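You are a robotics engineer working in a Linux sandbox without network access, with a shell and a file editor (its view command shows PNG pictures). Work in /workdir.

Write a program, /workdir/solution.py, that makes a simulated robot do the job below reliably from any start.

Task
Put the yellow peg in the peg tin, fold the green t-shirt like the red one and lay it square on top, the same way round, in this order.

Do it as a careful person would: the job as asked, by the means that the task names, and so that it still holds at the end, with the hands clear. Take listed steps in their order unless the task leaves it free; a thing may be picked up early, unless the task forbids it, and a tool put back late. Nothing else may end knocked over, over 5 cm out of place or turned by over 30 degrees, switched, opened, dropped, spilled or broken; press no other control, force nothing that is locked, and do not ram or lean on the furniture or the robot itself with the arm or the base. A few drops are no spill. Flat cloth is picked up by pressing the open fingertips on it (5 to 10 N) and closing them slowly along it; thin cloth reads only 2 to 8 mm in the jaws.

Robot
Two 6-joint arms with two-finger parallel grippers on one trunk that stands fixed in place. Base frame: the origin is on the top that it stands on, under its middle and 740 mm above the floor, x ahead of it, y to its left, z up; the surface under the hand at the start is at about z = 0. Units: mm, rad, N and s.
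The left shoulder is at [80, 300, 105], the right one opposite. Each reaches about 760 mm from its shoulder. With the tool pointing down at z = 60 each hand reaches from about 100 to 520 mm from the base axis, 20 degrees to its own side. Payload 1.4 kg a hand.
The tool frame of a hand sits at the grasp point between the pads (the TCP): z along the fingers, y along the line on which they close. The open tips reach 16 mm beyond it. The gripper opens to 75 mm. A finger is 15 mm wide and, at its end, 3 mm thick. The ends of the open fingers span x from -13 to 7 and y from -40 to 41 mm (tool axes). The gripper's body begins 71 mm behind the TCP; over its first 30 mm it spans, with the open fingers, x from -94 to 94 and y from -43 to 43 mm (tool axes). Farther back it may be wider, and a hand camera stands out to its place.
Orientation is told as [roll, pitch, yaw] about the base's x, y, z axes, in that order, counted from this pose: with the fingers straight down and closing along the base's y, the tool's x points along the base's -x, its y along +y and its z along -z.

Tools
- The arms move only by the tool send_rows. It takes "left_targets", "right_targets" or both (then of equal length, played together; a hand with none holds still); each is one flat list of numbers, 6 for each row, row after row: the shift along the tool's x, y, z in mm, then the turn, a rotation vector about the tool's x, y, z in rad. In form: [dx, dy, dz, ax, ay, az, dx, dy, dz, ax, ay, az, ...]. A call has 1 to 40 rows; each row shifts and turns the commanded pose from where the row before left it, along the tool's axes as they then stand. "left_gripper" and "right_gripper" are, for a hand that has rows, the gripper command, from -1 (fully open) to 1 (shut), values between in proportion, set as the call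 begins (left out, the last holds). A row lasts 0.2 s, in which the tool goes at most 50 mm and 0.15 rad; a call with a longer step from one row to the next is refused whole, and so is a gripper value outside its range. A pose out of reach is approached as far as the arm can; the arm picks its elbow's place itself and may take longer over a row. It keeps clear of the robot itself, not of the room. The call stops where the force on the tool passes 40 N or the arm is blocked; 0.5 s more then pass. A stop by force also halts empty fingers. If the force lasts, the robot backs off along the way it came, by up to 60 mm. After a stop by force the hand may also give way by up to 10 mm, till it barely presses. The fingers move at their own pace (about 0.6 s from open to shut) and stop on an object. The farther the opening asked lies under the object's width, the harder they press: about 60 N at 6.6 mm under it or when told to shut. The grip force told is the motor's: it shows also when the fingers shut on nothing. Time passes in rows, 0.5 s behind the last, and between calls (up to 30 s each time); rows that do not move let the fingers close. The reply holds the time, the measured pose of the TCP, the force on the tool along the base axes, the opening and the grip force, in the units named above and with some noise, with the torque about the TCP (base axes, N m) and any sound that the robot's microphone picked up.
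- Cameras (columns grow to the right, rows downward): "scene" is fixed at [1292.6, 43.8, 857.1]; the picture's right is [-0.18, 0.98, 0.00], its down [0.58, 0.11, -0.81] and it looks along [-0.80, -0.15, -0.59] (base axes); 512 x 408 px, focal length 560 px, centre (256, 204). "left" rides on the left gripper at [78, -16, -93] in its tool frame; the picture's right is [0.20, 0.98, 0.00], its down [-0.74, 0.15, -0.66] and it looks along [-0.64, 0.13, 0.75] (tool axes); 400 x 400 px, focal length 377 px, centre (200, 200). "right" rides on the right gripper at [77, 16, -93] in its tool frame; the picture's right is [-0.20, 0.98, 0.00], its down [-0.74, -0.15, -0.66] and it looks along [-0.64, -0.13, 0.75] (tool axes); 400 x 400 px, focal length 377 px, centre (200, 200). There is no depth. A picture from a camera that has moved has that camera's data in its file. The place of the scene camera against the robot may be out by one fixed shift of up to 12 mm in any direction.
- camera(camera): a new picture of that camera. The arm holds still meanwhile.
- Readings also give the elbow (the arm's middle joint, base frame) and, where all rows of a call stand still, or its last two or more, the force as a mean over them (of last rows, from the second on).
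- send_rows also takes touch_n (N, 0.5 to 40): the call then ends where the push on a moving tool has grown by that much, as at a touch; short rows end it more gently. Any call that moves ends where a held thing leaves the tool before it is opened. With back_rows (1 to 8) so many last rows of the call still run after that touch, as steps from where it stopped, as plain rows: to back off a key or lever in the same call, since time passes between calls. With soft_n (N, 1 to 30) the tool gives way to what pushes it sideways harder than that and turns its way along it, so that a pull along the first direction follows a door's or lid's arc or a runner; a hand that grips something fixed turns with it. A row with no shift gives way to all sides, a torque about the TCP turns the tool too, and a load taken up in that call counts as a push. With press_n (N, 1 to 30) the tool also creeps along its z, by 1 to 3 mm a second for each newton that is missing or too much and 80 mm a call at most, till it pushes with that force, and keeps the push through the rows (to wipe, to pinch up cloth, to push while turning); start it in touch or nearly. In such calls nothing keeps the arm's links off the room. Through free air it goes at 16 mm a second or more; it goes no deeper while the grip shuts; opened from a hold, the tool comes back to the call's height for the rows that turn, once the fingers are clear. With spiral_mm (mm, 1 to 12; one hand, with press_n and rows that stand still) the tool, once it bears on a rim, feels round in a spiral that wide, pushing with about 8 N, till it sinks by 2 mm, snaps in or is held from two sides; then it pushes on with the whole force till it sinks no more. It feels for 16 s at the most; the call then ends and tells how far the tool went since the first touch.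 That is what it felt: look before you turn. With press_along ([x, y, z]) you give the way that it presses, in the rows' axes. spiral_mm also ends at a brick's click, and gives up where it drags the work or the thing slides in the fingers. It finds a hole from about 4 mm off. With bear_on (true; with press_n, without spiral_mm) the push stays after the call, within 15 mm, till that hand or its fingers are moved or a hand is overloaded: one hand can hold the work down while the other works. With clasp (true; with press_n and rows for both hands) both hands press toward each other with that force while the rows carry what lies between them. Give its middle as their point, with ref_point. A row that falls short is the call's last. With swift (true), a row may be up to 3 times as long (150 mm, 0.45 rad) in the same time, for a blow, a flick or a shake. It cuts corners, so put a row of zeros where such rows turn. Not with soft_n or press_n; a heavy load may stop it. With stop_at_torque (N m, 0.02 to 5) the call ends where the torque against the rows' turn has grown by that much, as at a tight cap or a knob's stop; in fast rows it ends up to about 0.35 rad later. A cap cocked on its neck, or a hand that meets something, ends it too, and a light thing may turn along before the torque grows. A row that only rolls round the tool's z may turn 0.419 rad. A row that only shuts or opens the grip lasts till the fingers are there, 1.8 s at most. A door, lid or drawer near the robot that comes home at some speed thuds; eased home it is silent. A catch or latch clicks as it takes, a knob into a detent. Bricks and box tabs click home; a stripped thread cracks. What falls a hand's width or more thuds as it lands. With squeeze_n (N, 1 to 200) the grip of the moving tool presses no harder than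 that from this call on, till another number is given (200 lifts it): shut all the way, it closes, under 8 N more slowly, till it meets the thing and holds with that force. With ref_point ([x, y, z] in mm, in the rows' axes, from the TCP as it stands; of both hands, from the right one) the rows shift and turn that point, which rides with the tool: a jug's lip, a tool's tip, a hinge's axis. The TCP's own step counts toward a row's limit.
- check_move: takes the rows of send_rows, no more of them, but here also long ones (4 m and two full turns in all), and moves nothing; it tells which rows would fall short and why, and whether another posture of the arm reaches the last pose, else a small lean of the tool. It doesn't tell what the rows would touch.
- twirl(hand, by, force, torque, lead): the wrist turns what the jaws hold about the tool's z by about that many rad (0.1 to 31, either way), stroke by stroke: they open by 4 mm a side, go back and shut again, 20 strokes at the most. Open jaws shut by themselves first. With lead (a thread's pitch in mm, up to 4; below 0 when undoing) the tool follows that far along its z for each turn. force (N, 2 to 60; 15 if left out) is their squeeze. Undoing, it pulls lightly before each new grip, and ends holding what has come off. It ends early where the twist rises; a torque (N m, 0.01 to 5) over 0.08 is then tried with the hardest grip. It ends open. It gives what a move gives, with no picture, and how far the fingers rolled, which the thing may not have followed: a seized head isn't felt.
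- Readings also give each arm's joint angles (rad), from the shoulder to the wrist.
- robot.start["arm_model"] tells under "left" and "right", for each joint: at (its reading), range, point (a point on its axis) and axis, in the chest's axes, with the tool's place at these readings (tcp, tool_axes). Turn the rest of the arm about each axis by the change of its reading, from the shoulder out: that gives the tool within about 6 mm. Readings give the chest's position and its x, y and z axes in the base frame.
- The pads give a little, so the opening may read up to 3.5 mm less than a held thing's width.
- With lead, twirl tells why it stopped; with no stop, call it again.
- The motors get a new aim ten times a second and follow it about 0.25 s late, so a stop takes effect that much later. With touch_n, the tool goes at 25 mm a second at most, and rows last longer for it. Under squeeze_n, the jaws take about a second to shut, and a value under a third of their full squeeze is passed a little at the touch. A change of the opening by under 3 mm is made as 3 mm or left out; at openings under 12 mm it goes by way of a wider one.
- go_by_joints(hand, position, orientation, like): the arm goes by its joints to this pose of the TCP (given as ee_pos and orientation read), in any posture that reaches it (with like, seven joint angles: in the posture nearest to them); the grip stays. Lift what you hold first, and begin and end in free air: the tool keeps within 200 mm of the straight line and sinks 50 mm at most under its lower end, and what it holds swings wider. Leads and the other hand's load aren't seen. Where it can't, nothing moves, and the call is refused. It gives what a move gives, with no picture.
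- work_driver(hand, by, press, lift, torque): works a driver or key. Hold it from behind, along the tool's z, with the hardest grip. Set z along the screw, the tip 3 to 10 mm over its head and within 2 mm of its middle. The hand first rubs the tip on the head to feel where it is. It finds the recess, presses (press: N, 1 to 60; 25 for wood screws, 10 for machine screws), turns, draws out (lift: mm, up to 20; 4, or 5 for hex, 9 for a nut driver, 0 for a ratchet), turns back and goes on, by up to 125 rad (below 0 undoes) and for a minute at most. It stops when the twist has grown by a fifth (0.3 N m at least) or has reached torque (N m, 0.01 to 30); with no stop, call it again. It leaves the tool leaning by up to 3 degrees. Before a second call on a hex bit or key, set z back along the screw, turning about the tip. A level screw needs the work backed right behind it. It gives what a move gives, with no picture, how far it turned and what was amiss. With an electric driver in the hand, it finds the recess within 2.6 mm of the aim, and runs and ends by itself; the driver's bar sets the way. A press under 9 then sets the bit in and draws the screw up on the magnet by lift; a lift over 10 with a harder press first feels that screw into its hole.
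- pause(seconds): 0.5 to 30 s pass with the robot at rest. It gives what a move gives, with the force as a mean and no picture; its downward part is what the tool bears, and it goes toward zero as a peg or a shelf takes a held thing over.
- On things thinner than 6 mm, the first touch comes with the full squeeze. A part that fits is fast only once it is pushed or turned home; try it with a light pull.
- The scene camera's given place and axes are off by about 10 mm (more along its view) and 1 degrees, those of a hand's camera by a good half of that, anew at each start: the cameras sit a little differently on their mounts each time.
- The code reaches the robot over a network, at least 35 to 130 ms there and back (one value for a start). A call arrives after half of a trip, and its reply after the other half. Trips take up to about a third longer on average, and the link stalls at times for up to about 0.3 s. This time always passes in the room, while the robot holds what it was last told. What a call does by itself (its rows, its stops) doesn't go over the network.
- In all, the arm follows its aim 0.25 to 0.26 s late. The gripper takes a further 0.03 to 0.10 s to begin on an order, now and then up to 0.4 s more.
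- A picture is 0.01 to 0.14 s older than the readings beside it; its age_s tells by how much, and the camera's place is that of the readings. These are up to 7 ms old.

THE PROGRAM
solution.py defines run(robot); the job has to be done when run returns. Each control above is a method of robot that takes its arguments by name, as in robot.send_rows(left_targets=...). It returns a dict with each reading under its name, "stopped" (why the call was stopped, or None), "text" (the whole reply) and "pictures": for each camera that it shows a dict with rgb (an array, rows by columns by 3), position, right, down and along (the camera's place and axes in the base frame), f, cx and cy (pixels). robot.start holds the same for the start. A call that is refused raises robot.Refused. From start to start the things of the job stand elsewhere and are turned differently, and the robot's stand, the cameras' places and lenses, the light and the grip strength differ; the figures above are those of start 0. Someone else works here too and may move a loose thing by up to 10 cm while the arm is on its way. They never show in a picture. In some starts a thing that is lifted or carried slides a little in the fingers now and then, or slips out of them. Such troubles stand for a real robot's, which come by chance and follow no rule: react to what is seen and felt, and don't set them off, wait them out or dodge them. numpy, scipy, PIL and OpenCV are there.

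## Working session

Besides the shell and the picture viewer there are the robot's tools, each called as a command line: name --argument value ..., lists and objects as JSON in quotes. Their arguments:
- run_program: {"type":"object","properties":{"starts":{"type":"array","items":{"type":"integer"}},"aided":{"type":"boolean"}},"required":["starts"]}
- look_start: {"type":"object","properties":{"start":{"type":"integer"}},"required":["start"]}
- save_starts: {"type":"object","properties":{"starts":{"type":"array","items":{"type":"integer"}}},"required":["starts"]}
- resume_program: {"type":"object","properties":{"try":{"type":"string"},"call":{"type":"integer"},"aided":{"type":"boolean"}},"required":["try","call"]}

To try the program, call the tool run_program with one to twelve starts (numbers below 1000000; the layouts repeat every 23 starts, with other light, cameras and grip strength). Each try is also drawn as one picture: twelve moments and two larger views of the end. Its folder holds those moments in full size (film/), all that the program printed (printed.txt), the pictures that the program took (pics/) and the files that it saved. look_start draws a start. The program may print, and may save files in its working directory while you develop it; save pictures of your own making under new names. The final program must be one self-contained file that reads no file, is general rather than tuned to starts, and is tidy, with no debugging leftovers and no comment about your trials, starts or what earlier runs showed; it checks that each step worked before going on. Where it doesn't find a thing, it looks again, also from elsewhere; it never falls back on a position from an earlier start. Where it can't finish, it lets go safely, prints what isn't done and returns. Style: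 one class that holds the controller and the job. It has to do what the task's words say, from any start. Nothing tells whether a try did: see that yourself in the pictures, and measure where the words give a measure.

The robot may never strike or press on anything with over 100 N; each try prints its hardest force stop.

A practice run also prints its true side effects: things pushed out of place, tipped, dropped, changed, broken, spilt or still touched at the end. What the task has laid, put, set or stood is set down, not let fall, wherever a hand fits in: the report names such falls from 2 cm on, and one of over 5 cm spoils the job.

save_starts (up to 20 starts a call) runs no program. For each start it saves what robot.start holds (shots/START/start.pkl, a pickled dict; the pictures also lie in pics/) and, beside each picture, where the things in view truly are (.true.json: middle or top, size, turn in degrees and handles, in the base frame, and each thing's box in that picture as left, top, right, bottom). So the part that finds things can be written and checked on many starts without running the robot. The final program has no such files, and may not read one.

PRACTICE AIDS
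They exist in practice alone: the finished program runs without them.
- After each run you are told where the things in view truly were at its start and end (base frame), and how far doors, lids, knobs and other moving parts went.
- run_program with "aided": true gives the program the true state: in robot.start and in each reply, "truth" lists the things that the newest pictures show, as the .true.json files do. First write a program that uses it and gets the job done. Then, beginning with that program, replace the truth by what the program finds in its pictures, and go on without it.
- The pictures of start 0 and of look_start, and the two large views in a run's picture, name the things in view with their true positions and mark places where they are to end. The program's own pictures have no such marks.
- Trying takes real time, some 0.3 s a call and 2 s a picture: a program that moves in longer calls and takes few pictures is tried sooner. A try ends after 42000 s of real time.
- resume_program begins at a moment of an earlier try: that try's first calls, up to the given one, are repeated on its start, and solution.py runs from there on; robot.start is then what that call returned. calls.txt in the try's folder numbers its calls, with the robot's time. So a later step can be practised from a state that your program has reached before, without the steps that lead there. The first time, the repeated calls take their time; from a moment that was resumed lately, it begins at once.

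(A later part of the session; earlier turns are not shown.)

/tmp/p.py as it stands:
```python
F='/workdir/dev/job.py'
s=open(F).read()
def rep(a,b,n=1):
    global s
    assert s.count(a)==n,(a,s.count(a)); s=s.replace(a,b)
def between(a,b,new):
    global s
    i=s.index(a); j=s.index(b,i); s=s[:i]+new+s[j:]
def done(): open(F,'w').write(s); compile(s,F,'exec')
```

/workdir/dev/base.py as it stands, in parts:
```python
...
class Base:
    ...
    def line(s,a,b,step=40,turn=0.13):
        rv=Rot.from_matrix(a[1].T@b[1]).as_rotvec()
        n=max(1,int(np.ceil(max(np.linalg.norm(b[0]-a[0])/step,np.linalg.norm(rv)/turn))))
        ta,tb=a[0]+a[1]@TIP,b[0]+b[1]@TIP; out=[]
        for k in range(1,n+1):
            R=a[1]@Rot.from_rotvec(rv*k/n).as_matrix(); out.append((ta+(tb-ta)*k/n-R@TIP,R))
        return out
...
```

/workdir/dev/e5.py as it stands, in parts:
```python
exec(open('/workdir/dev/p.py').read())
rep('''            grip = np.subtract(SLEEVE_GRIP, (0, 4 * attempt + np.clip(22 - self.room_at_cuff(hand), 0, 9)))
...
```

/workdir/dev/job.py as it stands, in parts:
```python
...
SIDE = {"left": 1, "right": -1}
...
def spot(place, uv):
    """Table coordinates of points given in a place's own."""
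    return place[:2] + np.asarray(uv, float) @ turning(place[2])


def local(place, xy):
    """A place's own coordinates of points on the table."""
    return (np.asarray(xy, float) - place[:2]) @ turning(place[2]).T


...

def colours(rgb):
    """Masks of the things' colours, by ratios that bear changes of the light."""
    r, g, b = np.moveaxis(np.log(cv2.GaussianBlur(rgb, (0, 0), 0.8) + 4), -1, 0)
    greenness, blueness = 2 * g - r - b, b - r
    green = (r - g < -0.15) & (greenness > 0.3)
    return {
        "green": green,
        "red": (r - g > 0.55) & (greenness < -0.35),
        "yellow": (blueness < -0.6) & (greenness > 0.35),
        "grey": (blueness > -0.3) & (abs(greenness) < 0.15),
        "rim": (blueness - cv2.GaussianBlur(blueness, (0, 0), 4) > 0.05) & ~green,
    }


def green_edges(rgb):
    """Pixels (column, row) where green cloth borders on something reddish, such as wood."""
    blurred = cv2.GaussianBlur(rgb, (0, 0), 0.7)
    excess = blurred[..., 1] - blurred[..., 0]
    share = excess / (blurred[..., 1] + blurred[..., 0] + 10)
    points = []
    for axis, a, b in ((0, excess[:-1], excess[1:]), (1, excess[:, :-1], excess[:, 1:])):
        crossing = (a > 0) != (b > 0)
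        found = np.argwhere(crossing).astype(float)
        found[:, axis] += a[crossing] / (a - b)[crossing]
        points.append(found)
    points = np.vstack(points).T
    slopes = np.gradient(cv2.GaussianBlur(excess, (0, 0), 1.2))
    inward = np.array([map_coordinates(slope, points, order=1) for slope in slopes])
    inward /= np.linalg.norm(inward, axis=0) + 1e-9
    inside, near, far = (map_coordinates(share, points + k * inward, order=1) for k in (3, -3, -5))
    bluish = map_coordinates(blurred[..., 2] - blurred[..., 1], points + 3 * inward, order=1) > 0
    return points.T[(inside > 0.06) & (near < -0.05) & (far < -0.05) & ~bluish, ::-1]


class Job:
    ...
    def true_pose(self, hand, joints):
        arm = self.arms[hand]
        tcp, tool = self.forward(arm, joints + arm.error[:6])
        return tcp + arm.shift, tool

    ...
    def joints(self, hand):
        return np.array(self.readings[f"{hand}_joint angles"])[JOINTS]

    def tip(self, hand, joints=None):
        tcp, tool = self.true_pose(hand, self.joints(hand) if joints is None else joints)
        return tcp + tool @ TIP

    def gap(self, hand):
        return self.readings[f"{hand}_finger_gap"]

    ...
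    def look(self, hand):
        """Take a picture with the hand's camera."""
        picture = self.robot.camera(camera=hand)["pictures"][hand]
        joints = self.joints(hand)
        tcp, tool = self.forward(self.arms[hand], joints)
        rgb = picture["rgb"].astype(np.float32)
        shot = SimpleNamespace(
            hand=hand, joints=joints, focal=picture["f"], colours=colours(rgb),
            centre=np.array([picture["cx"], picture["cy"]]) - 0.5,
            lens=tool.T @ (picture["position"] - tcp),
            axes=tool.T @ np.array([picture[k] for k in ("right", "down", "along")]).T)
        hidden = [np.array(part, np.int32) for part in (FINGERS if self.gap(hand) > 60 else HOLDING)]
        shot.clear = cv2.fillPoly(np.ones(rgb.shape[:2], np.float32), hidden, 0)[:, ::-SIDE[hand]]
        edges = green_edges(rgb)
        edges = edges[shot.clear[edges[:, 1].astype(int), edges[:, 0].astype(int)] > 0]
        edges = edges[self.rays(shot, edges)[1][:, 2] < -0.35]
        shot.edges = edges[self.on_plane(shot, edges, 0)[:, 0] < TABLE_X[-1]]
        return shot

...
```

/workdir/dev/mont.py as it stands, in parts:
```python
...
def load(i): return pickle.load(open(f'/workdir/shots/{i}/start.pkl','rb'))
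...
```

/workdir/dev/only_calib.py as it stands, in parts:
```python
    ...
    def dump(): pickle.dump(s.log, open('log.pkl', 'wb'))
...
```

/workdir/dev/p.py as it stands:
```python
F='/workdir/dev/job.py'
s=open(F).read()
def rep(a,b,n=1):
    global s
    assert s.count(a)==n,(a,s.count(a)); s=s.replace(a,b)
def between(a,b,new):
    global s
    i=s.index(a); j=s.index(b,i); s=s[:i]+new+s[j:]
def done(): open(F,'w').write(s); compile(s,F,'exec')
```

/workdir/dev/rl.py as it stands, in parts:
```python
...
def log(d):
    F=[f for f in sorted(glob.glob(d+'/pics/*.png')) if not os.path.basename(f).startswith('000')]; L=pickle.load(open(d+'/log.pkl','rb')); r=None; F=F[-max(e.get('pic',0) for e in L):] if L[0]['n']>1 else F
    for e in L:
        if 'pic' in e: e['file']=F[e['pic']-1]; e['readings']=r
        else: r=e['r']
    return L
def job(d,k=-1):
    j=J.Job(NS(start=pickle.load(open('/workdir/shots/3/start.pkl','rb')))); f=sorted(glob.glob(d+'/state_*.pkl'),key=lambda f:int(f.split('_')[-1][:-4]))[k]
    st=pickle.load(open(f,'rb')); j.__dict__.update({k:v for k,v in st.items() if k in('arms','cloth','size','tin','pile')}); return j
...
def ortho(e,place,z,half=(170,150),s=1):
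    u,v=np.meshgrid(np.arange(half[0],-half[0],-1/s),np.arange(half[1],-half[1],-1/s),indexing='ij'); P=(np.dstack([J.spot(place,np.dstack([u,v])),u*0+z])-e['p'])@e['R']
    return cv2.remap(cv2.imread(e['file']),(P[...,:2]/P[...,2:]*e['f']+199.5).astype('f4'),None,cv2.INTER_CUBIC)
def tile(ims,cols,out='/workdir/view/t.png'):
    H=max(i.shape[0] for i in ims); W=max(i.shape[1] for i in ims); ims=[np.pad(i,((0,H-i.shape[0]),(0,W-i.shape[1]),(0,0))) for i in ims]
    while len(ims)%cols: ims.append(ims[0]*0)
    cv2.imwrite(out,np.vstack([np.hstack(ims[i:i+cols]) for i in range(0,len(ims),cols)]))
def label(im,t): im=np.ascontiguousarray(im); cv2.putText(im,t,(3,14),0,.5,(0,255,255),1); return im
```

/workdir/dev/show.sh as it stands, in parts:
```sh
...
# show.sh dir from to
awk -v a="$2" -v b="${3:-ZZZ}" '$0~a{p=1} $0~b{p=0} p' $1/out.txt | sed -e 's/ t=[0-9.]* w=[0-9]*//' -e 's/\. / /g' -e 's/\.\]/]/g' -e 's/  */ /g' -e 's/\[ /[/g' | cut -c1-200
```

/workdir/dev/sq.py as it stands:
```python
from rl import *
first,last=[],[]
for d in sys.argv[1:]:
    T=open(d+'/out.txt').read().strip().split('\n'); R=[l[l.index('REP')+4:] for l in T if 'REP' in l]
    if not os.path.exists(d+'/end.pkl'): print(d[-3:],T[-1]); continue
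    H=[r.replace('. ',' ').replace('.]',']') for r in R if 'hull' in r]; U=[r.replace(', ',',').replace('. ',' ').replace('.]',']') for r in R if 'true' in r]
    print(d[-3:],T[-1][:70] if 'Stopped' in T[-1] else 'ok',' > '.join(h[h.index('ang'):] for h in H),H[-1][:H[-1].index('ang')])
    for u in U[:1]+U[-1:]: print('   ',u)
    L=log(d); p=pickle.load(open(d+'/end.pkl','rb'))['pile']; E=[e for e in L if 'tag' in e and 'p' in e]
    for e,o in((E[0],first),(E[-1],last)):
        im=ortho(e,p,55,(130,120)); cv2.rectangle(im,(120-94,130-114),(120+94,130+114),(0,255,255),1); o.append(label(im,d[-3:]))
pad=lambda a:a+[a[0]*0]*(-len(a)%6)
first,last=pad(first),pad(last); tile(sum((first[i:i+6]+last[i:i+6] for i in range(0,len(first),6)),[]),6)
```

```bash
cd /workdir/dev; python3 - <<'E'
from rl import *
L=log('../runs/054_start659'); ims=[label(cv2.imread(e['file']),'659 #%d'%e['n']) for e in L if 'file' in e and 88<=e['n']<=109][:4]
L=log('../runs/054_start670'); ims+=[label(cv2.imread(e['file']),'670 #%d'%e['n']) for e in L if 'file' in e and e['n'] in(87,89,92,104,113,122,124,132)]
tile(ims,4)
E
grep -v -e TRUTH -e '  truth' ../runs/054_start659/out.txt | grep -e find -e calib -e sleeve -e ==== | cut -c1-120 | sed 's/  */ /g; s/\. / /g; s/ w=[0-9]*//' | head -40
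```

```text
#0 t=0.0 ===== looking over the table
#4 t=10.7 find the green shirt pic 1 [348 206 -9.] 0.89
#6 t=19.7 find the green shirt pic 2 [348 204 -9.] 1.4
#10 t=36.3 calib 1.8 [131.9 208.6 -6 ]
#19 t=65.2 calib 1.1 [126 162.4 -4.1]
#24 t=78.3 calib 0.7 [125.7 161.6 -3.9]
#24 t=78.3 ===== putting the peg in the tin
#26 t=82.8 find the peg tin pic 11 [ 352 -228 30.] 1.27
#26 t=82.8 find the yellow peg pic 11 [ 482 -192 68.] 0.82
#28 t=86.0 find the yellow peg pic 12 [ 484 -190 68.] 1.09
#44 t=112.6 find the peg tin pic 16 [ 350 -228 30.] 1.21
#44 t=112.6 find the yellow peg pic 16 [ 440 -106 52.] 0.4
#46 t=115.9 find the yellow peg pic 17 [600 -22 52.] 0.44
#48 t=124.2 find the yellow peg pic 18 [584 18 152.] 0.4
#50 t=132.6 find the yellow peg pic 19 [ 324 -172 140.] 0.4
#52 t=140.9 find the yellow peg pic 20 [352 54 48.] 0.38
#54 t=149.3 find the yellow peg pic 21 [ 346 -210 32.] 0.6
#56 t=157.8 find the yellow peg pic 22 [ 346 -210 32.] 0.6
#58 t=166.7 find the yellow peg pic 23 [ 698 -194 136.] 0.4
#60 t=175.9 find the yellow peg pic 24 [ 350 -202 32.] 0.61
#62 t=185.3 find the yellow peg pic 25 [ 350 -202 32.] 1.01
#63 t=188.0 ===== folding the sides in
#65 t=190.7 find the green shirt pic 26 [346 150 -6.] 1.16
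#67 t=197.7 sleeve [125.7 161.2 -3.9] other 166.0
#76 t=219.0 find the green shirt pic 28 [346 130 -3.] 0.99
#78 t=227.6 find the green shirt pic 29 [342 128 -3.] 1.27
#80 t=234.0 sleeve [122.7 140.6 -2.3] other 90.9
#89 t=255.7 find the folded shirt pic 31 [337 135.6 -3.7 433.3 170.5] 0.9
#91 t=264.0 find the folded shirt pic 32 [335.7 135.6 -3.7 437.8 171.6] 1
#91 t=264.0 ===== folding the shirt across
#98 t=279.4 find the folded shirt pic 33 [376.6 60.7 -1.1 438.5 171.3] 1
#107 t=297.5 find the folded shirt pic 35 [376.9 60.8 -1.1 437 171.2] 1
#116 t=316.1 find the folded shirt pic 37 [377 60.6 -1.1 438 171.6] 1
#125 t=334.9 find the folded shirt pic 39 [376.5 60.2 -1.2 437.6 171.3] 1
```

View /workdir/view/t.png

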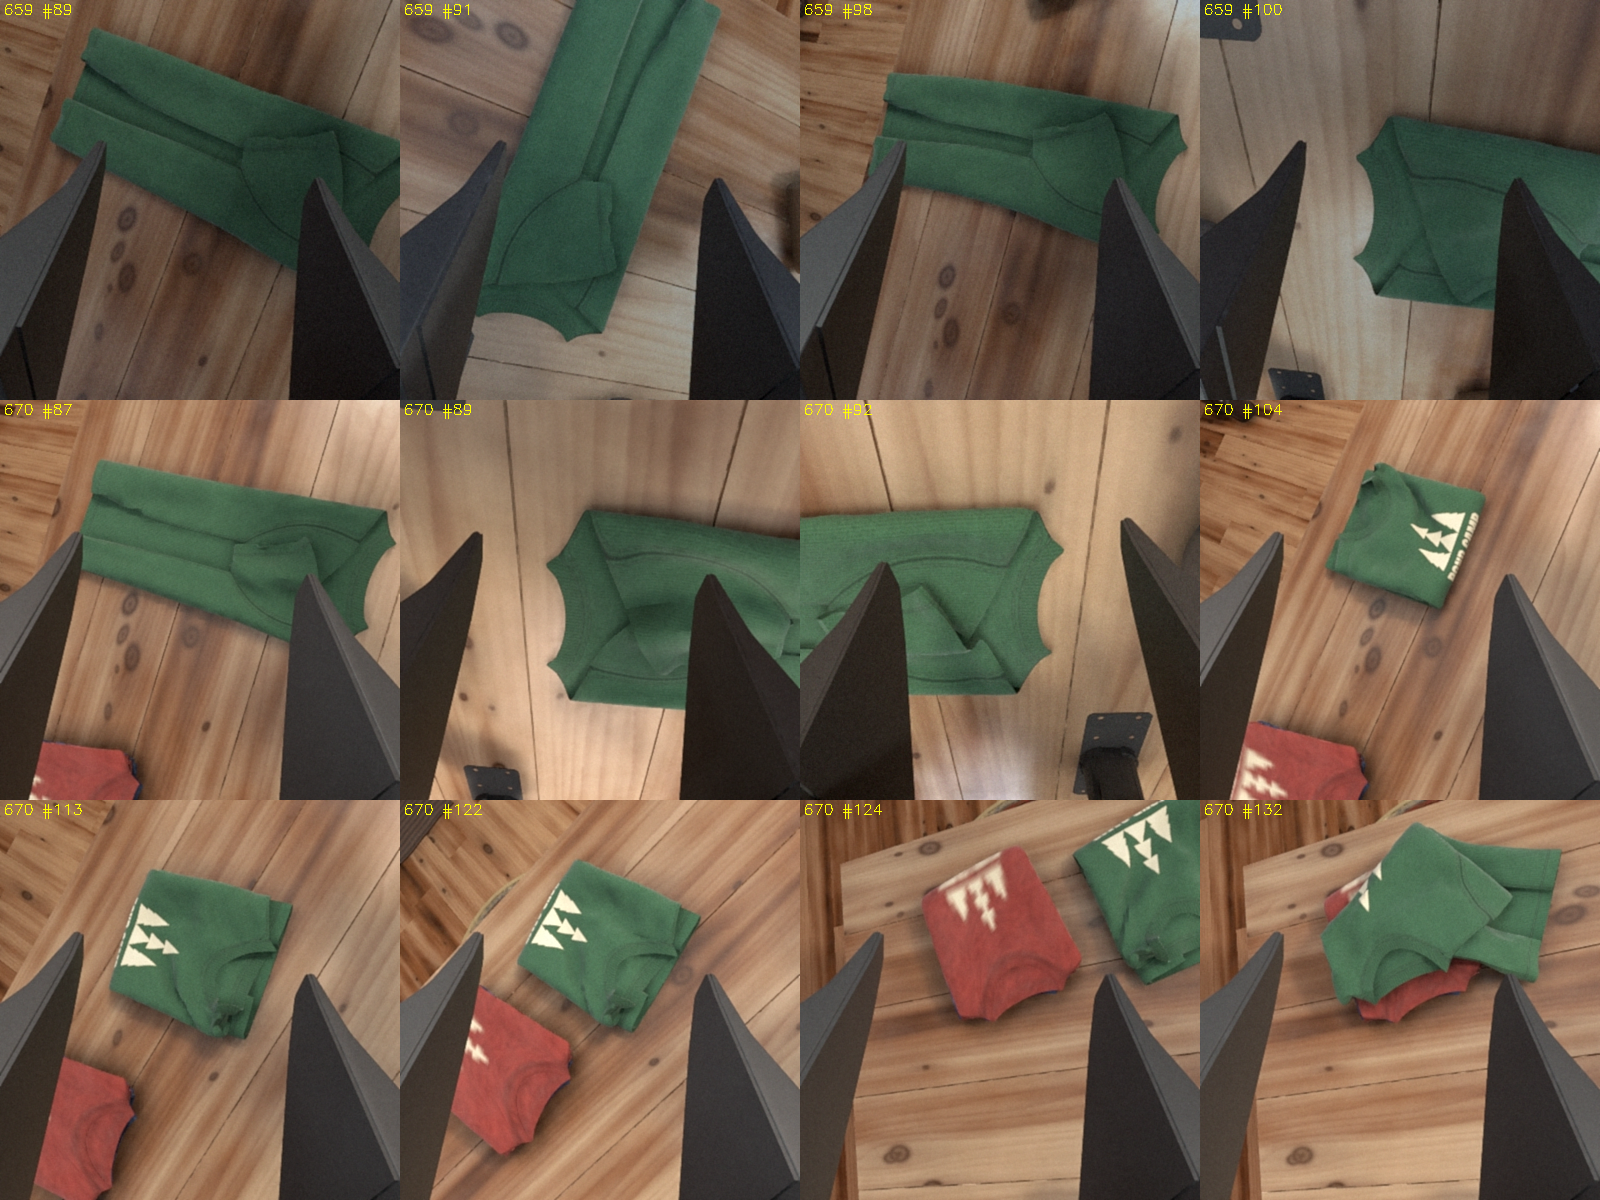

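```bash
cd /workdir/dev; cat > wb.py <<'E'
from rl import *
out={}
for d in sorted(glob.glob('../runs/0[2-5]*_start*')):
    for hand in J.HANDS:
        F=[f for f in sorted(glob.glob(d+'/pics/*_%s.png'%hand))]
        if len(F)<8: continue
        R=[]
        for f in F:
            rgb=cv2.resize(cv2.imread(f)[...,::-1],(100,100),interpolation=cv2.INTER_AREA).astype('f4'); r,g,b=np.moveaxis(np.log(rgb+4),-1,0)
            clear=cv2.fillPoly(np.ones((400,400),'u1'),[np.array(p,'i4') for p in J.FINGERS],0)[:,::-J.SIDE[hand]][::4,::4]>0
            gr=(r-g<-.15)&(2*g-r-b>.2)&clear; w=~gr&clear
            R.append([np.median((r-g)[w]),np.median((b-g)[w]),np.median(rgb[...,1][w])]+([np.median((r-g)[gr]),np.median((b-g)[gr])] if gr.sum()>200 else [np.nan]*2)+[np.median((r-g)[~clear]),np.median((b-g)[~clear])])
        out[d[8:],hand]=np.array(R)
pickle.dump(out,open('wb.pkl','wb'))
np.set_printoptions(suppress=True,precision=2,linewidth=150)
M=np.array([np.r_[np.nanmedian(v,0),v[:,0].min(),v[0,:2]] for v in out.values()]); K=list(out)
print(len(K),'wood rg bg G | green rg bg | finger rg bg | min wood rg | start rg bg'); print(np.nanpercentile(M,[0,2,10,50,90,98,100],axis=0))
for i in np.argsort(M[:,7])[:10]: print(K[i],M[i])
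for h in J.HANDS: print(M[K.index(('054_start659',h))])
print(np.corrcoef(M.T)[:2])
E
python3 wb.py; python3 - <<'E'
from rl import *
L=log('../runs/054_start659'); ims=[]
for e in L:
    if 'file' in e and e['n'] in(26,28,44,46,54,62):
        im=cv2.imread(e['file']); ims.append(label(im.copy(),'659 #%d'%e['n']))
        C=J.colours(im[...,::-1].astype('f4')); im[C['yellow']]=(0,255,255); ims.append(im)
tile([cv2.resize(i,None,fx=.8,fy=.8) for i in ims],4)
E
```

```text
223 wood rg bg G | green rg bg | finger rg bg | min wood rg | start rg bg
[[  0.17  -0.36  84.    -0.42  -0.38   0.04  -0.32  -0.13   0.18  -0.43]
 [  0.2   -0.34  93.    -0.41  -0.36   0.06  -0.29   0.11   0.2   -0.38]
 [  0.22  -0.32 105.6   -0.38  -0.33   0.11  -0.26   0.14   0.24  -0.35]
 [  0.27  -0.26 122.5   -0.34  -0.29   0.15  -0.2    0.19   0.3   -0.29]
 [  0.32  -0.2  140.8   -0.29  -0.24   0.21  -0.13   0.23   0.35  -0.21]
 [  0.35  -0.17 149.    -0.26  -0.23   0.24  -0.08   0.26   0.41  -0.18]
 [  0.43  -0.16 194.5   -0.17  -0.21   0.32  -0.03   0.32   0.45  -0.09]]
('049_start617', 'right') [  0.43  -0.32 103.5   -0.17  -0.35   0.32  -0.24  -0.13   0.41  -0.32]
('054_start659', 'right') [  0.2   -0.22 194.5   -0.35  -0.23   0.08  -0.07   0.07   0.24  -0.23]
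('054_start659', 'left') [ 0.24 -0.21 87.   -0.42 -0.22  0.08 -0.14  0.11  0.26 -0.22]
('042_start556', 'left') [  0.18  -0.17 149.    -0.42  -0.23   0.06  -0.12   0.11   0.19  -0.19]
('029_start508', 'right') [  0.22  -0.25 126.    -0.41  -0.27   0.07  -0.19   0.11   0.24  -0.26]
('054_start661', 'left') [  0.24  -0.25 135.    -0.39  -0.28   0.12  -0.16   0.11   0.28  -0.32]
('027_start483', 'right') [  0.2   -0.25 124.    -0.4   -0.27   0.08  -0.2    0.11   0.19  -0.23]
('042_start553', 'left') [  0.22  -0.19 120.    -0.41  -0.23   0.06  -0.08   0.12   0.31  -0.09]
('051_start641', 'left') [  0.17  -0.18 139.5   -0.42  -0.24   0.06  -0.11   0.12   0.18  -0.18]
('027_start504', 'left') [  0.21  -0.19 139.    -0.4   -0.25   0.08  -0.1    0.12   0.24  -0.24]
[ 0.24 -0.21 87.   -0.42 -0.22  0.08 -0.14  0.11  0.26 -0.22]
[  0.2   -0.22 194.5   -0.35  -0.23   0.08  -0.07   0.07   0.24  -0.23]
[[ 1.   -0.68 -0.34  0.86 -0.6   0.82 -0.42  0.49  0.88 -0.49]
 [-0.68  1.    0.18 -0.63  0.9  -0.52  0.72 -0.35 -0.59  0.81]]
```

View /workdir/view/t.png

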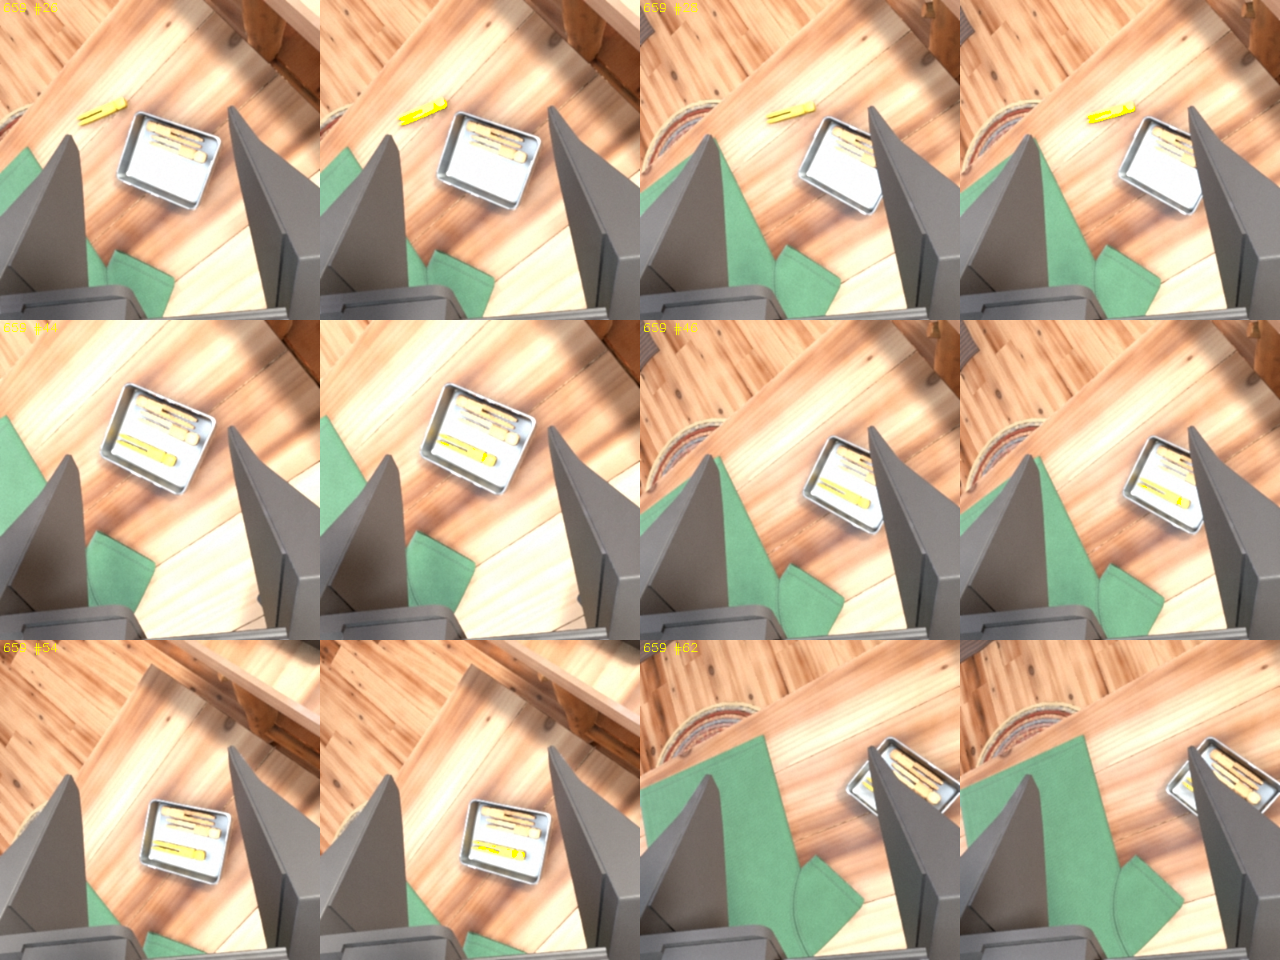

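```bash
cd /workdir/dev; cat > pin.py <<'E'
from rl import *
R=[]
for d in sorted(sum((glob.glob('../runs/%s_*'%b) for b in sys.argv[1:]),[])):
    try: A=pickle.load(open(d+'/log.pkl','rb')); j=job(d)
    except Exception as x: continue
    E=[e for e in A if e.get('stage','').startswith('laying') and e['name']=='send_rows']
    for a,e in zip(E,E[1:]):
        if e['k'].get('left_gripper')!=1: continue
        j.readings=a['r']; tcp,Rm=j.true_pose('left',j.joints('left')); t0=j.tip('left'); tilt=np.degrees(np.arcsin(abs(Rm[2,1])))
        j.readings=e['r']; t1=j.tip('left'); dv=J.local(j.pile,t1[:2])[1]-J.local(j.pile,t0[:2])[1]
        R.append((int(d[-3:]),e['r']['left_finger_gap'],t0[2],t1[2],tilt,dv,a['r']['left_contact_force'][2],e['r']['left_contact_force'][2],j.size[1],np.hypot(*(t1[:2]-j.arms['left'].base)),e['r']['time']-a['r']['time']))
R=np.array(R); np.set_printoptions(suppress=True,precision=1,linewidth=150)
print('start gap z0 z1 tilt dv F0 F1 width radius dt'); o=np.argsort(R[:,1]); print(R[o[:14]]); print(R[o[-5:]]); print(R.mean(0),R.std(0)); np.set_printoptions(precision=2); print(np.corrcoef(R.T)[1])
E
python3 pin.py 048 049 051 053 054; python3 sq.py ../runs/054_start{656,657,658,660,661,662,663,664,665,666} | cut -c1-150 | sed 's/  */ /g'
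```

```text
start gap z0 z1 tilt dv F0 F1 width radius dt
[[647.    3.4  11.5   8.6  15.8  -0.6   3.6   4.3 181.1 379.6   1.7]
 [670.    3.8   7.    6.8  15.6  -3.    6.    4.5 186.9 376.5   1.8]
 [583.    3.9  15.8  14.8  15.4  -2.2  10.    3.7 182.5 448.9   1.8]
 [597.    4.2  10.4   8.9  14.8  -1.7   4.4   4.3 184.5 421.    1.8]
 [606.    4.2  15.1  13.5  15.1   0.    8.3   3.7 186.5 460.2   2.1]
 [613.    4.2   8.2   7.   14.1  -6.1   8.8   6.6 183.3 228.    2. ]
 [612.    4.3   7.5   7.   15.   -3.9   5.9   4.6 179.4 426.1   1.8]
 [660.    4.5  11.7   9.4  15.6  -4.6  10.5   5.7 185.2 379.8   1.8]
 [622.    4.6   5.2   5.2  14.6  -1.8   4.7   5.4 182.3 360.6   1.8]
 [616.    4.6  13.4  10.7  14.7  -0.4   7.8   8.  179.5 338.    1.9]
 [585.    4.6  14.5  11.9  15.4   0.7   9.7   6.3 185.1 437.4   2. ]
 [579.    4.6  13.5  11.8  15.7  -2.5  11.4   5.8 186.7 386.6   1.9]
 [651.    4.6   8.2   6.6  14.5  -5.2   7.2   4.9 192.  379.3   1.9]
 [594.    4.8  10.5  11.1  15.   -2.    5.8   4.1 189.7 421.7   1.8]]
[[647.    6.5  12.9   5.5  18.7   0.4   6.    5.2 181.1 379.7   6.1]
 [656.    6.6   7.3   5.5  14.1  -6.2   8.7   7.5 179.3 246.8   6.2]
 [600.    7.6   5.9   5.5  14.5  -6.3   7.3   6.  184.7 265.9   6.1]
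 [617.    7.7  15.1  11.   15.5  -2.2   5.2   3.  183.1 432.6   6.2]
 [584.    7.8   5.6   5.4  15.1  -7.7   9.1   8.  172.7 221.3   1.6]]
[624.7   5.3  10.7   9.   15.   -4.1   8.1   6.  183.2 355.3   2.5] [28.   0.9  3.1  2.7  0.8  2.5  2.   1.5  5.1 73.6  1.6]
[-0.    1.   -0.23 -0.31 -0.09 -0.44  0.09  0.25 -0.15 -0.43  0.6 ]
656 ok ang 3 fold -2 collar -6 > ang 3 fold -6 collar -10 hull [-113 -103] [103 86] 
 true [[-94,-104],[119,-82],[93,93],[-90,66]] ang 7 hem [-100 -86] neck [-83 -13] top 88.0 red [0 0]
 true [[-109,-103],[99,-88],[84,89],[-114,67]] ang 5 hem [-113 -101] neck [-101 -17] top 75.0 red [0 0]
657 ok ang 3 fold -1 collar 3 > ang 0 fold -4 collar 1 hull [-116 -103] [104 99] 
 true [[-89,-94],[114,-85],[98,92],[-88,96]] ang 1 hem [-88 -80] neck [-88 4] top 83.0 red [0 0]
 true [[-99,-95],[98,-90],[94,87],[-111,88]] ang 0 hem [-100 -89] neck [-108 -1] top 77.0 red [0 0]
658 ok ang 1 fold 8 collar 11 > ang 2 fold 12 collar 11 > ang -1 fold 6 collar 8 hull [-111 -86] [107 101] 
 true [[-92,-69],[117,-71],[97,105],[-87,93]] ang 1 hem [-89 -68] neck [-87 16] top 89.0 red [0 0]
 true [[-90,-80],[99,-79],[102,95],[-101,93]] ang 0 hem [-96 -70] neck [-100 13] top 79.0 red [0 0]
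660 ok ang -8 fold -9 collar 4 > ang -8 fold -11 collar 4 hull [-111 -103] [113 100] 
 true [[-109,-85],[102,-98],[109,78],[-84,100]] ang -5 hem [-103 -90] neck [-83 17] top 81.0 red [0 0]
 true [[-110,-87],[94,-102],[108,74],[-92,98]] ang -6 hem [-105 -98] neck [-93 17] top 76.0 red [-1 -0]
661 ok ang 1 fold -4 collar -5 > ang -1 fold -8 collar -6 hull [-108 -103] [108 91] 
 true [[-92,-93],[108,-98],[109,79],[-64,95]] ang -3 hem [-89 -81] neck [-87 -16] top 83.0 red [0 0]
 true [[-91,-102],[104,-102],[109,76],[-86,85]] ang -1 hem [-94 -86] neck [-99 -19] top 75.0 red [0 0]
662 ok ang -7 fold -8 collar 10 > ang -4 fold -8 collar 6 hull [-103 -102] [109 101] 
 true [[-109,-73],[94,-103],[107,71],[-68,89]] ang -7 hem [-96 -85] neck [-85 -1] top 86.0 red [0 0]
 true [[-110,-73],[89,-104],[108,69],[-76,94]] ang -8 hem [-97 -84] neck [-94 -1] top 78.0 red [-1 -0]
663 ok ang -3 fold 14 collar 21 > ang -3 fold 14 collar 20 > ang -4 fold 1 collar 8 hull [-107 -90] [119 103] 
 true [[-113,-65],[105,-79],[104,96],[-82,112]] ang -4 hem [-111 -85] neck [-70 24] top 92.0 red [0 0]
 true [[-114,-76],[99,-92],[103,83],[-91,104]] ang -5 hem [-113 -91] neck [-79 4] top 80.0 red [0 0]
664 ok ang 0 fold -1 collar -4 > ang 0 fold -4 collar -4 hull [-108 -97] [103 90] 
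 true [[-91,-98],[117,-76],[92,86],[-86,90]] ang 3 hem [-91 -91] neck [-86 -8] top 86.0 red [0 0]
 true [[-98,-99],[103,-82],[89,82],[-101,88]] ang 2 hem [ -99 -104] neck [-101 -9] top 79.0 red [0 0]
665 ok ang 1 fold 2 collar -3 > ang 1 fold 1 collar 0 hull [-107 -101] [107 101] 
 true [[-99,-98],[112,-80],[102,96],[-80,97]] ang 2 hem [-103 -85] neck [-78 2] top 84.0 red [0 0]
 true [[-105,-97],[100,-84],[96,92],[-100,83]] ang 3 hem [-108 -91] neck [-93 1] top 79.0 red [0 0]
666 ok ang -4 fold -11 collar -2 > ang -6 fold -16 collar -3 > ang -6 fold -11 collar -2 hull [-113 -106] [109 94] 
 true [[-99,-88],[98,-99],[103,76],[-70,99]] ang -5 hem [-95 -86] neck [-87 5] top 79.0 red [0 0]
 true [[-104,-88],[89,-102],[105,69],[-82,98]] ang -7 hem [-99 -92] neck [-96 7] top 77.0 red [0 0]
```

View /workdir/view/t.png

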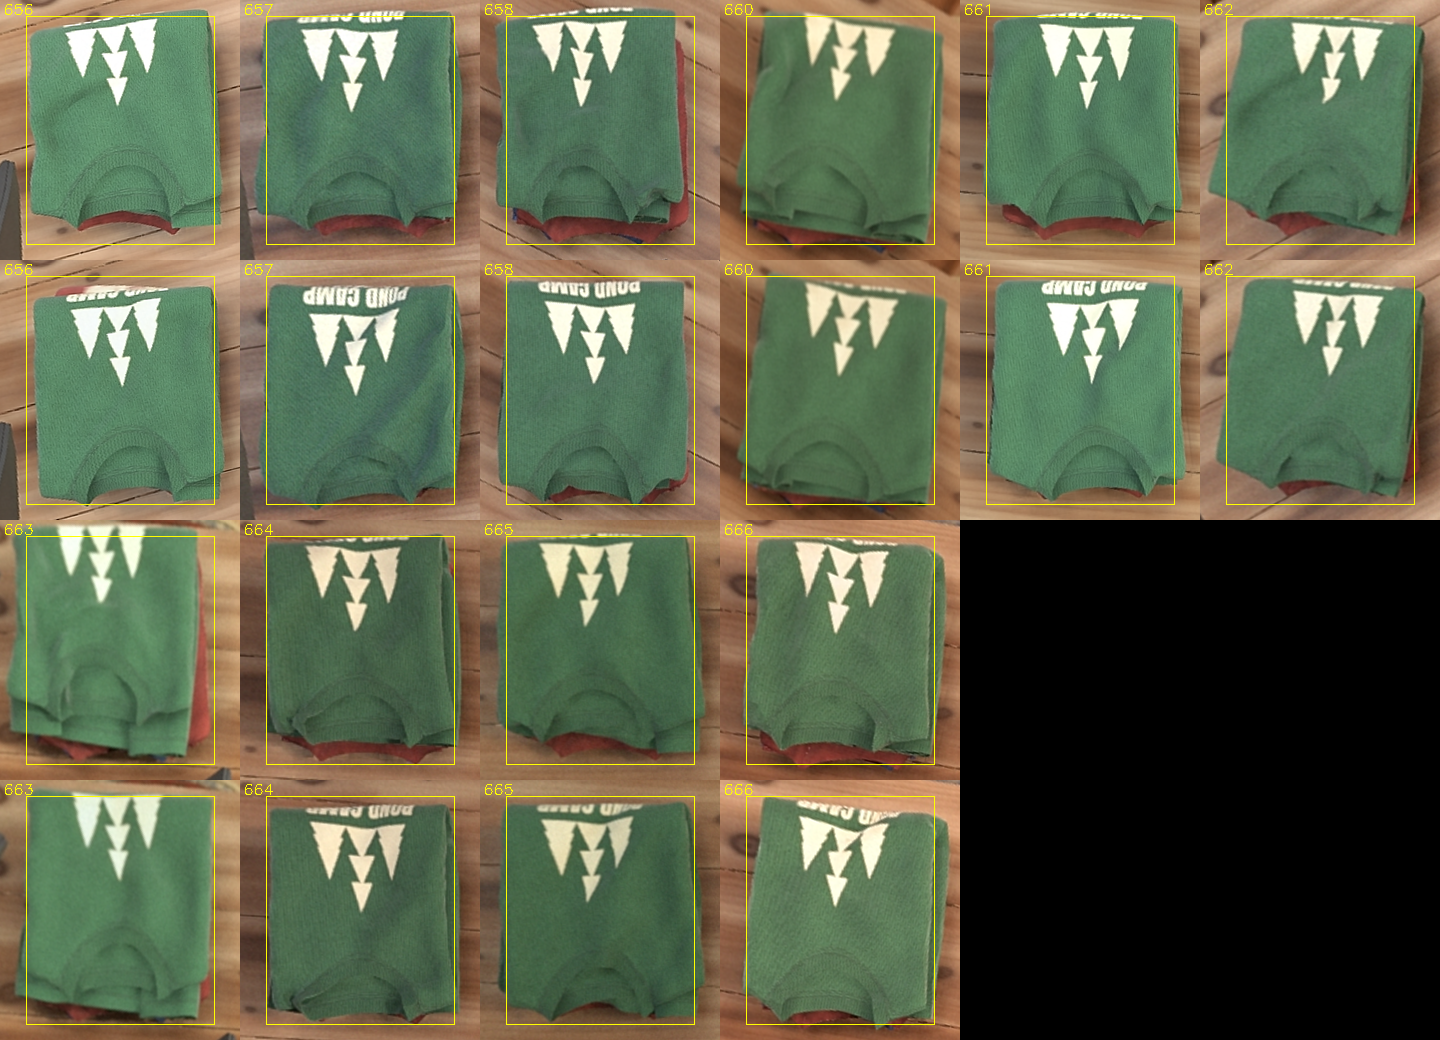

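```bash
cd /workdir/dev; cat > pin2.py <<'E'
from rl import *
ims=[]
for d in sys.argv[1:]:
    d='../runs/'+d.replace('_','_start'); L=log(d); j=job(d)
    E=[e for e in L if e['stage'].startswith('laying') and e['name']=='send_rows']
    a,e=[(a,e) for a,e in zip(E,E[1:]) if e['k'].get('left_gripper')==1][0]
    st=pickle.load(open(sorted(glob.glob(d+'/state_*.pkl'),key=lambda f:int(f.split('_')[-1][:-4]))[-2],'rb')); c=st['cloth']
    P=[p for p in L if 'p' in p and p['n']<a['n']][-1]; place=np.r_[J.spot(c,(-10,70)),c[2]]; s=1.5
    row=[]
    for z in (3,):
        im=ortho(P,place,z,(120,70),s)
        def px(xy): u,v=J.local(place,xy); return int((70-v)*s),int((120-u)*s)
        for r,col in((a['r'],(0,255,255)),(e['r'],(255,0,255))):
            j.readings=r; tcp,R=j.true_pose('left',j.joints('left'))
            for sg in(-1,1):
                t=tcp+R@J.TIP+sg*R[:,1]*j.gap('left')/2; cv2.line(im,px((t+7*R[:,0])[:2]),px((t-7*R[:,0])[:2]),col,2)
        ims.append(label(im,d[-3:]+' %.1f'%e['r']['left_finger_gap']))
tile(ims,7)
E
python3 pin2.py 053_647 054_670 048_583 048_597 049_606 049_613 049_612 054_660 051_622 054_656 049_600 049_617 048_584 051_641
```

```text
(no output)
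```

View /workdir/view/t.png

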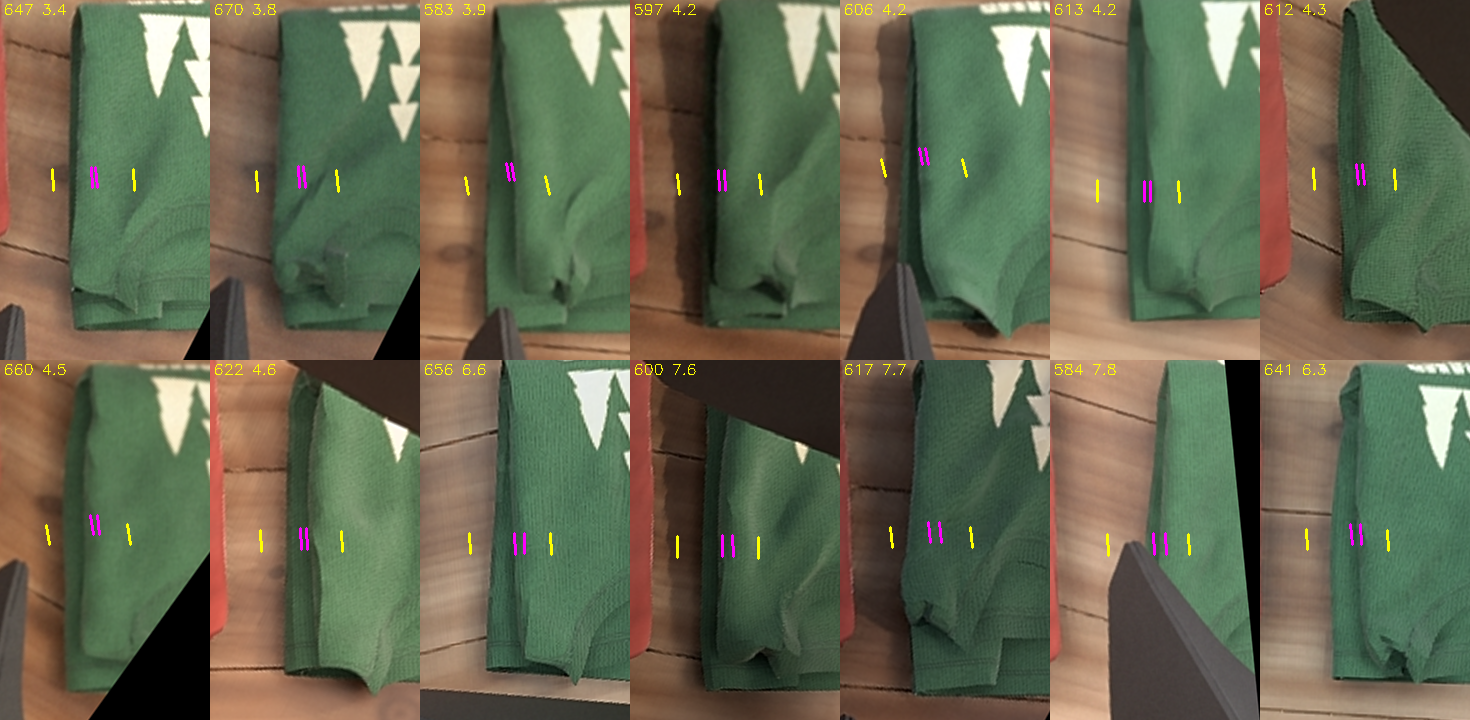

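```bash
cd /workdir/dev; cp job.py job_054.py; python3 - <<'E'
exec(open('/workdir/dev/p.py').read())
between("def colours(rgb):","def green_edges(rgb):",'''def balanced(rgb):
    """The picture with its red so scaled that the wood is as warm as usual, whatever the light."""
    r, g, b = np.log(rgb[::4, ::4].reshape(-1, 3).T + 4)
    warmth = (r - g)[(r > g) & (g > b) & (r - g < 0.6) & (g > np.log(50))]
    cast = np.clip(np.median(warmth) - 0.25, -0.18, 0.18) if len(warmth) else 0
    return rgb * np.float32([np.exp(-cast), 1, 1])


def colours(rgb):
    """Masks of the things' colours, by ratios that bear changes of the light."""
    r, g, b = np.moveaxis(np.log(cv2.GaussianBlur(rgb, (0, 0), 0.8) + 4), -1, 0)
    greenness, blueness = 2 * g - r - b, b - r
    green = (r - g < -0.12) & (greenness > 0.3)
    glaring = g > np.log(250)
    return {
        "green": green,
        "red": (r - g > 0.55) & (greenness < -0.35),
        "yellow": ((blueness < -0.6) | glaring) & (greenness > 0.35),
        "grey": (blueness > -0.3) & (abs(greenness) < 0.15),
        "rim": (blueness - cv2.GaussianBlur(blueness, (0, 0), 4) > 0.05) & ~green,
    }


''')
rep("edges = green_edges(rgb)","edges = green_edges(balanced(rgb))")
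done()
E
cat > wb2.py <<'E'
from rl import *
import job_054 as O
from multiprocessing import Pool
def one(f):
    hand='left' if 'left' in f else 'right'; rgb=cv2.imread(f)[...,::-1].astype('f4')
    clear=cv2.fillPoly(np.ones((400,400),'u1'),[np.array(p,'i4') for p in J.FINGERS],0)[:,::-J.SIDE[hand]]>0
    B=J.balanced(rgb); k=B[...,0].sum()/rgb[...,0].sum()
    a,b=[e[clear[e[:,1].astype(int),e[:,0].astype(int)]] for e in(O.green_edges(rgb),J.green_edges(B))]
    A,C=O.colours(rgb),J.colours(rgb)
    return [len(a),len(b),k,(A['yellow']&clear).sum(),(C['yellow']&clear).sum(),(A['green']&clear).sum(),(C['green']&clear).sum()]
F=[f for d in sorted(glob.glob('../runs/05[1-4]*_start*')+glob.glob('../runs/049*617')+glob.glob('../runs/042*')) for f in sorted(glob.glob(d+'/pics/*t.png'))]
R=np.array(Pool(4).map(one,F)); pickle.dump((F,R),open('wb2.pkl','wb'))
np.set_printoptions(suppress=True,precision=2,linewidth=150)
q=(R[:,1]+50)/(R[:,0]+50); print(len(F),'ratio',np.percentile(q,[0,1,10,50,90,99,100]),'k',np.percentile(R[:,2],[0,1,10,50,90,99,100]))
y=R[:,4]-R[:,3]; print('yellow',np.percentile(y,[50,90,99,99.5,100])); g=R[:,6]-R[:,5]; print('green',np.percentile(g,[50,90,99,100]))
ims=[]
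for i in list(np.argsort(q)[:3])+list(np.argsort(-q)[:5]):
    im=cv2.imread(F[i]); rgb=im[...,::-1].astype('f4')
    for e,c in((J.green_edges(J.balanced(rgb)),(0,255,255)),(O.green_edges(rgb),(255,0,255))): e=e.round().astype(int); im[e[:,1],e[:,0]]=c
    ims.append(label(im,F[i][8:11]+' '+F[i][17:20]+' %d>%d'%tuple(R[i,:2])))
for i in np.argsort(-y)[:4]:
    im=cv2.imread(F[i]); im[J.colours(im[...,::-1].astype('f4'))['yellow']]=(255,0,0); ims.append(label(im,F[i][8:11]+' '+F[i][17:20]))
tile(ims,4)
E
python3 wb2.py
```

```text
2167 ratio [0.42 0.76 0.99 1.   1.04 1.41 3.74] k [0.84 0.87 0.94 1.   1.06 1.11 1.2 ]
yellow [   0.      0.    197.5   404.93 1447.  ]
green [  119.     266.    3269.42 39607.  ]
```

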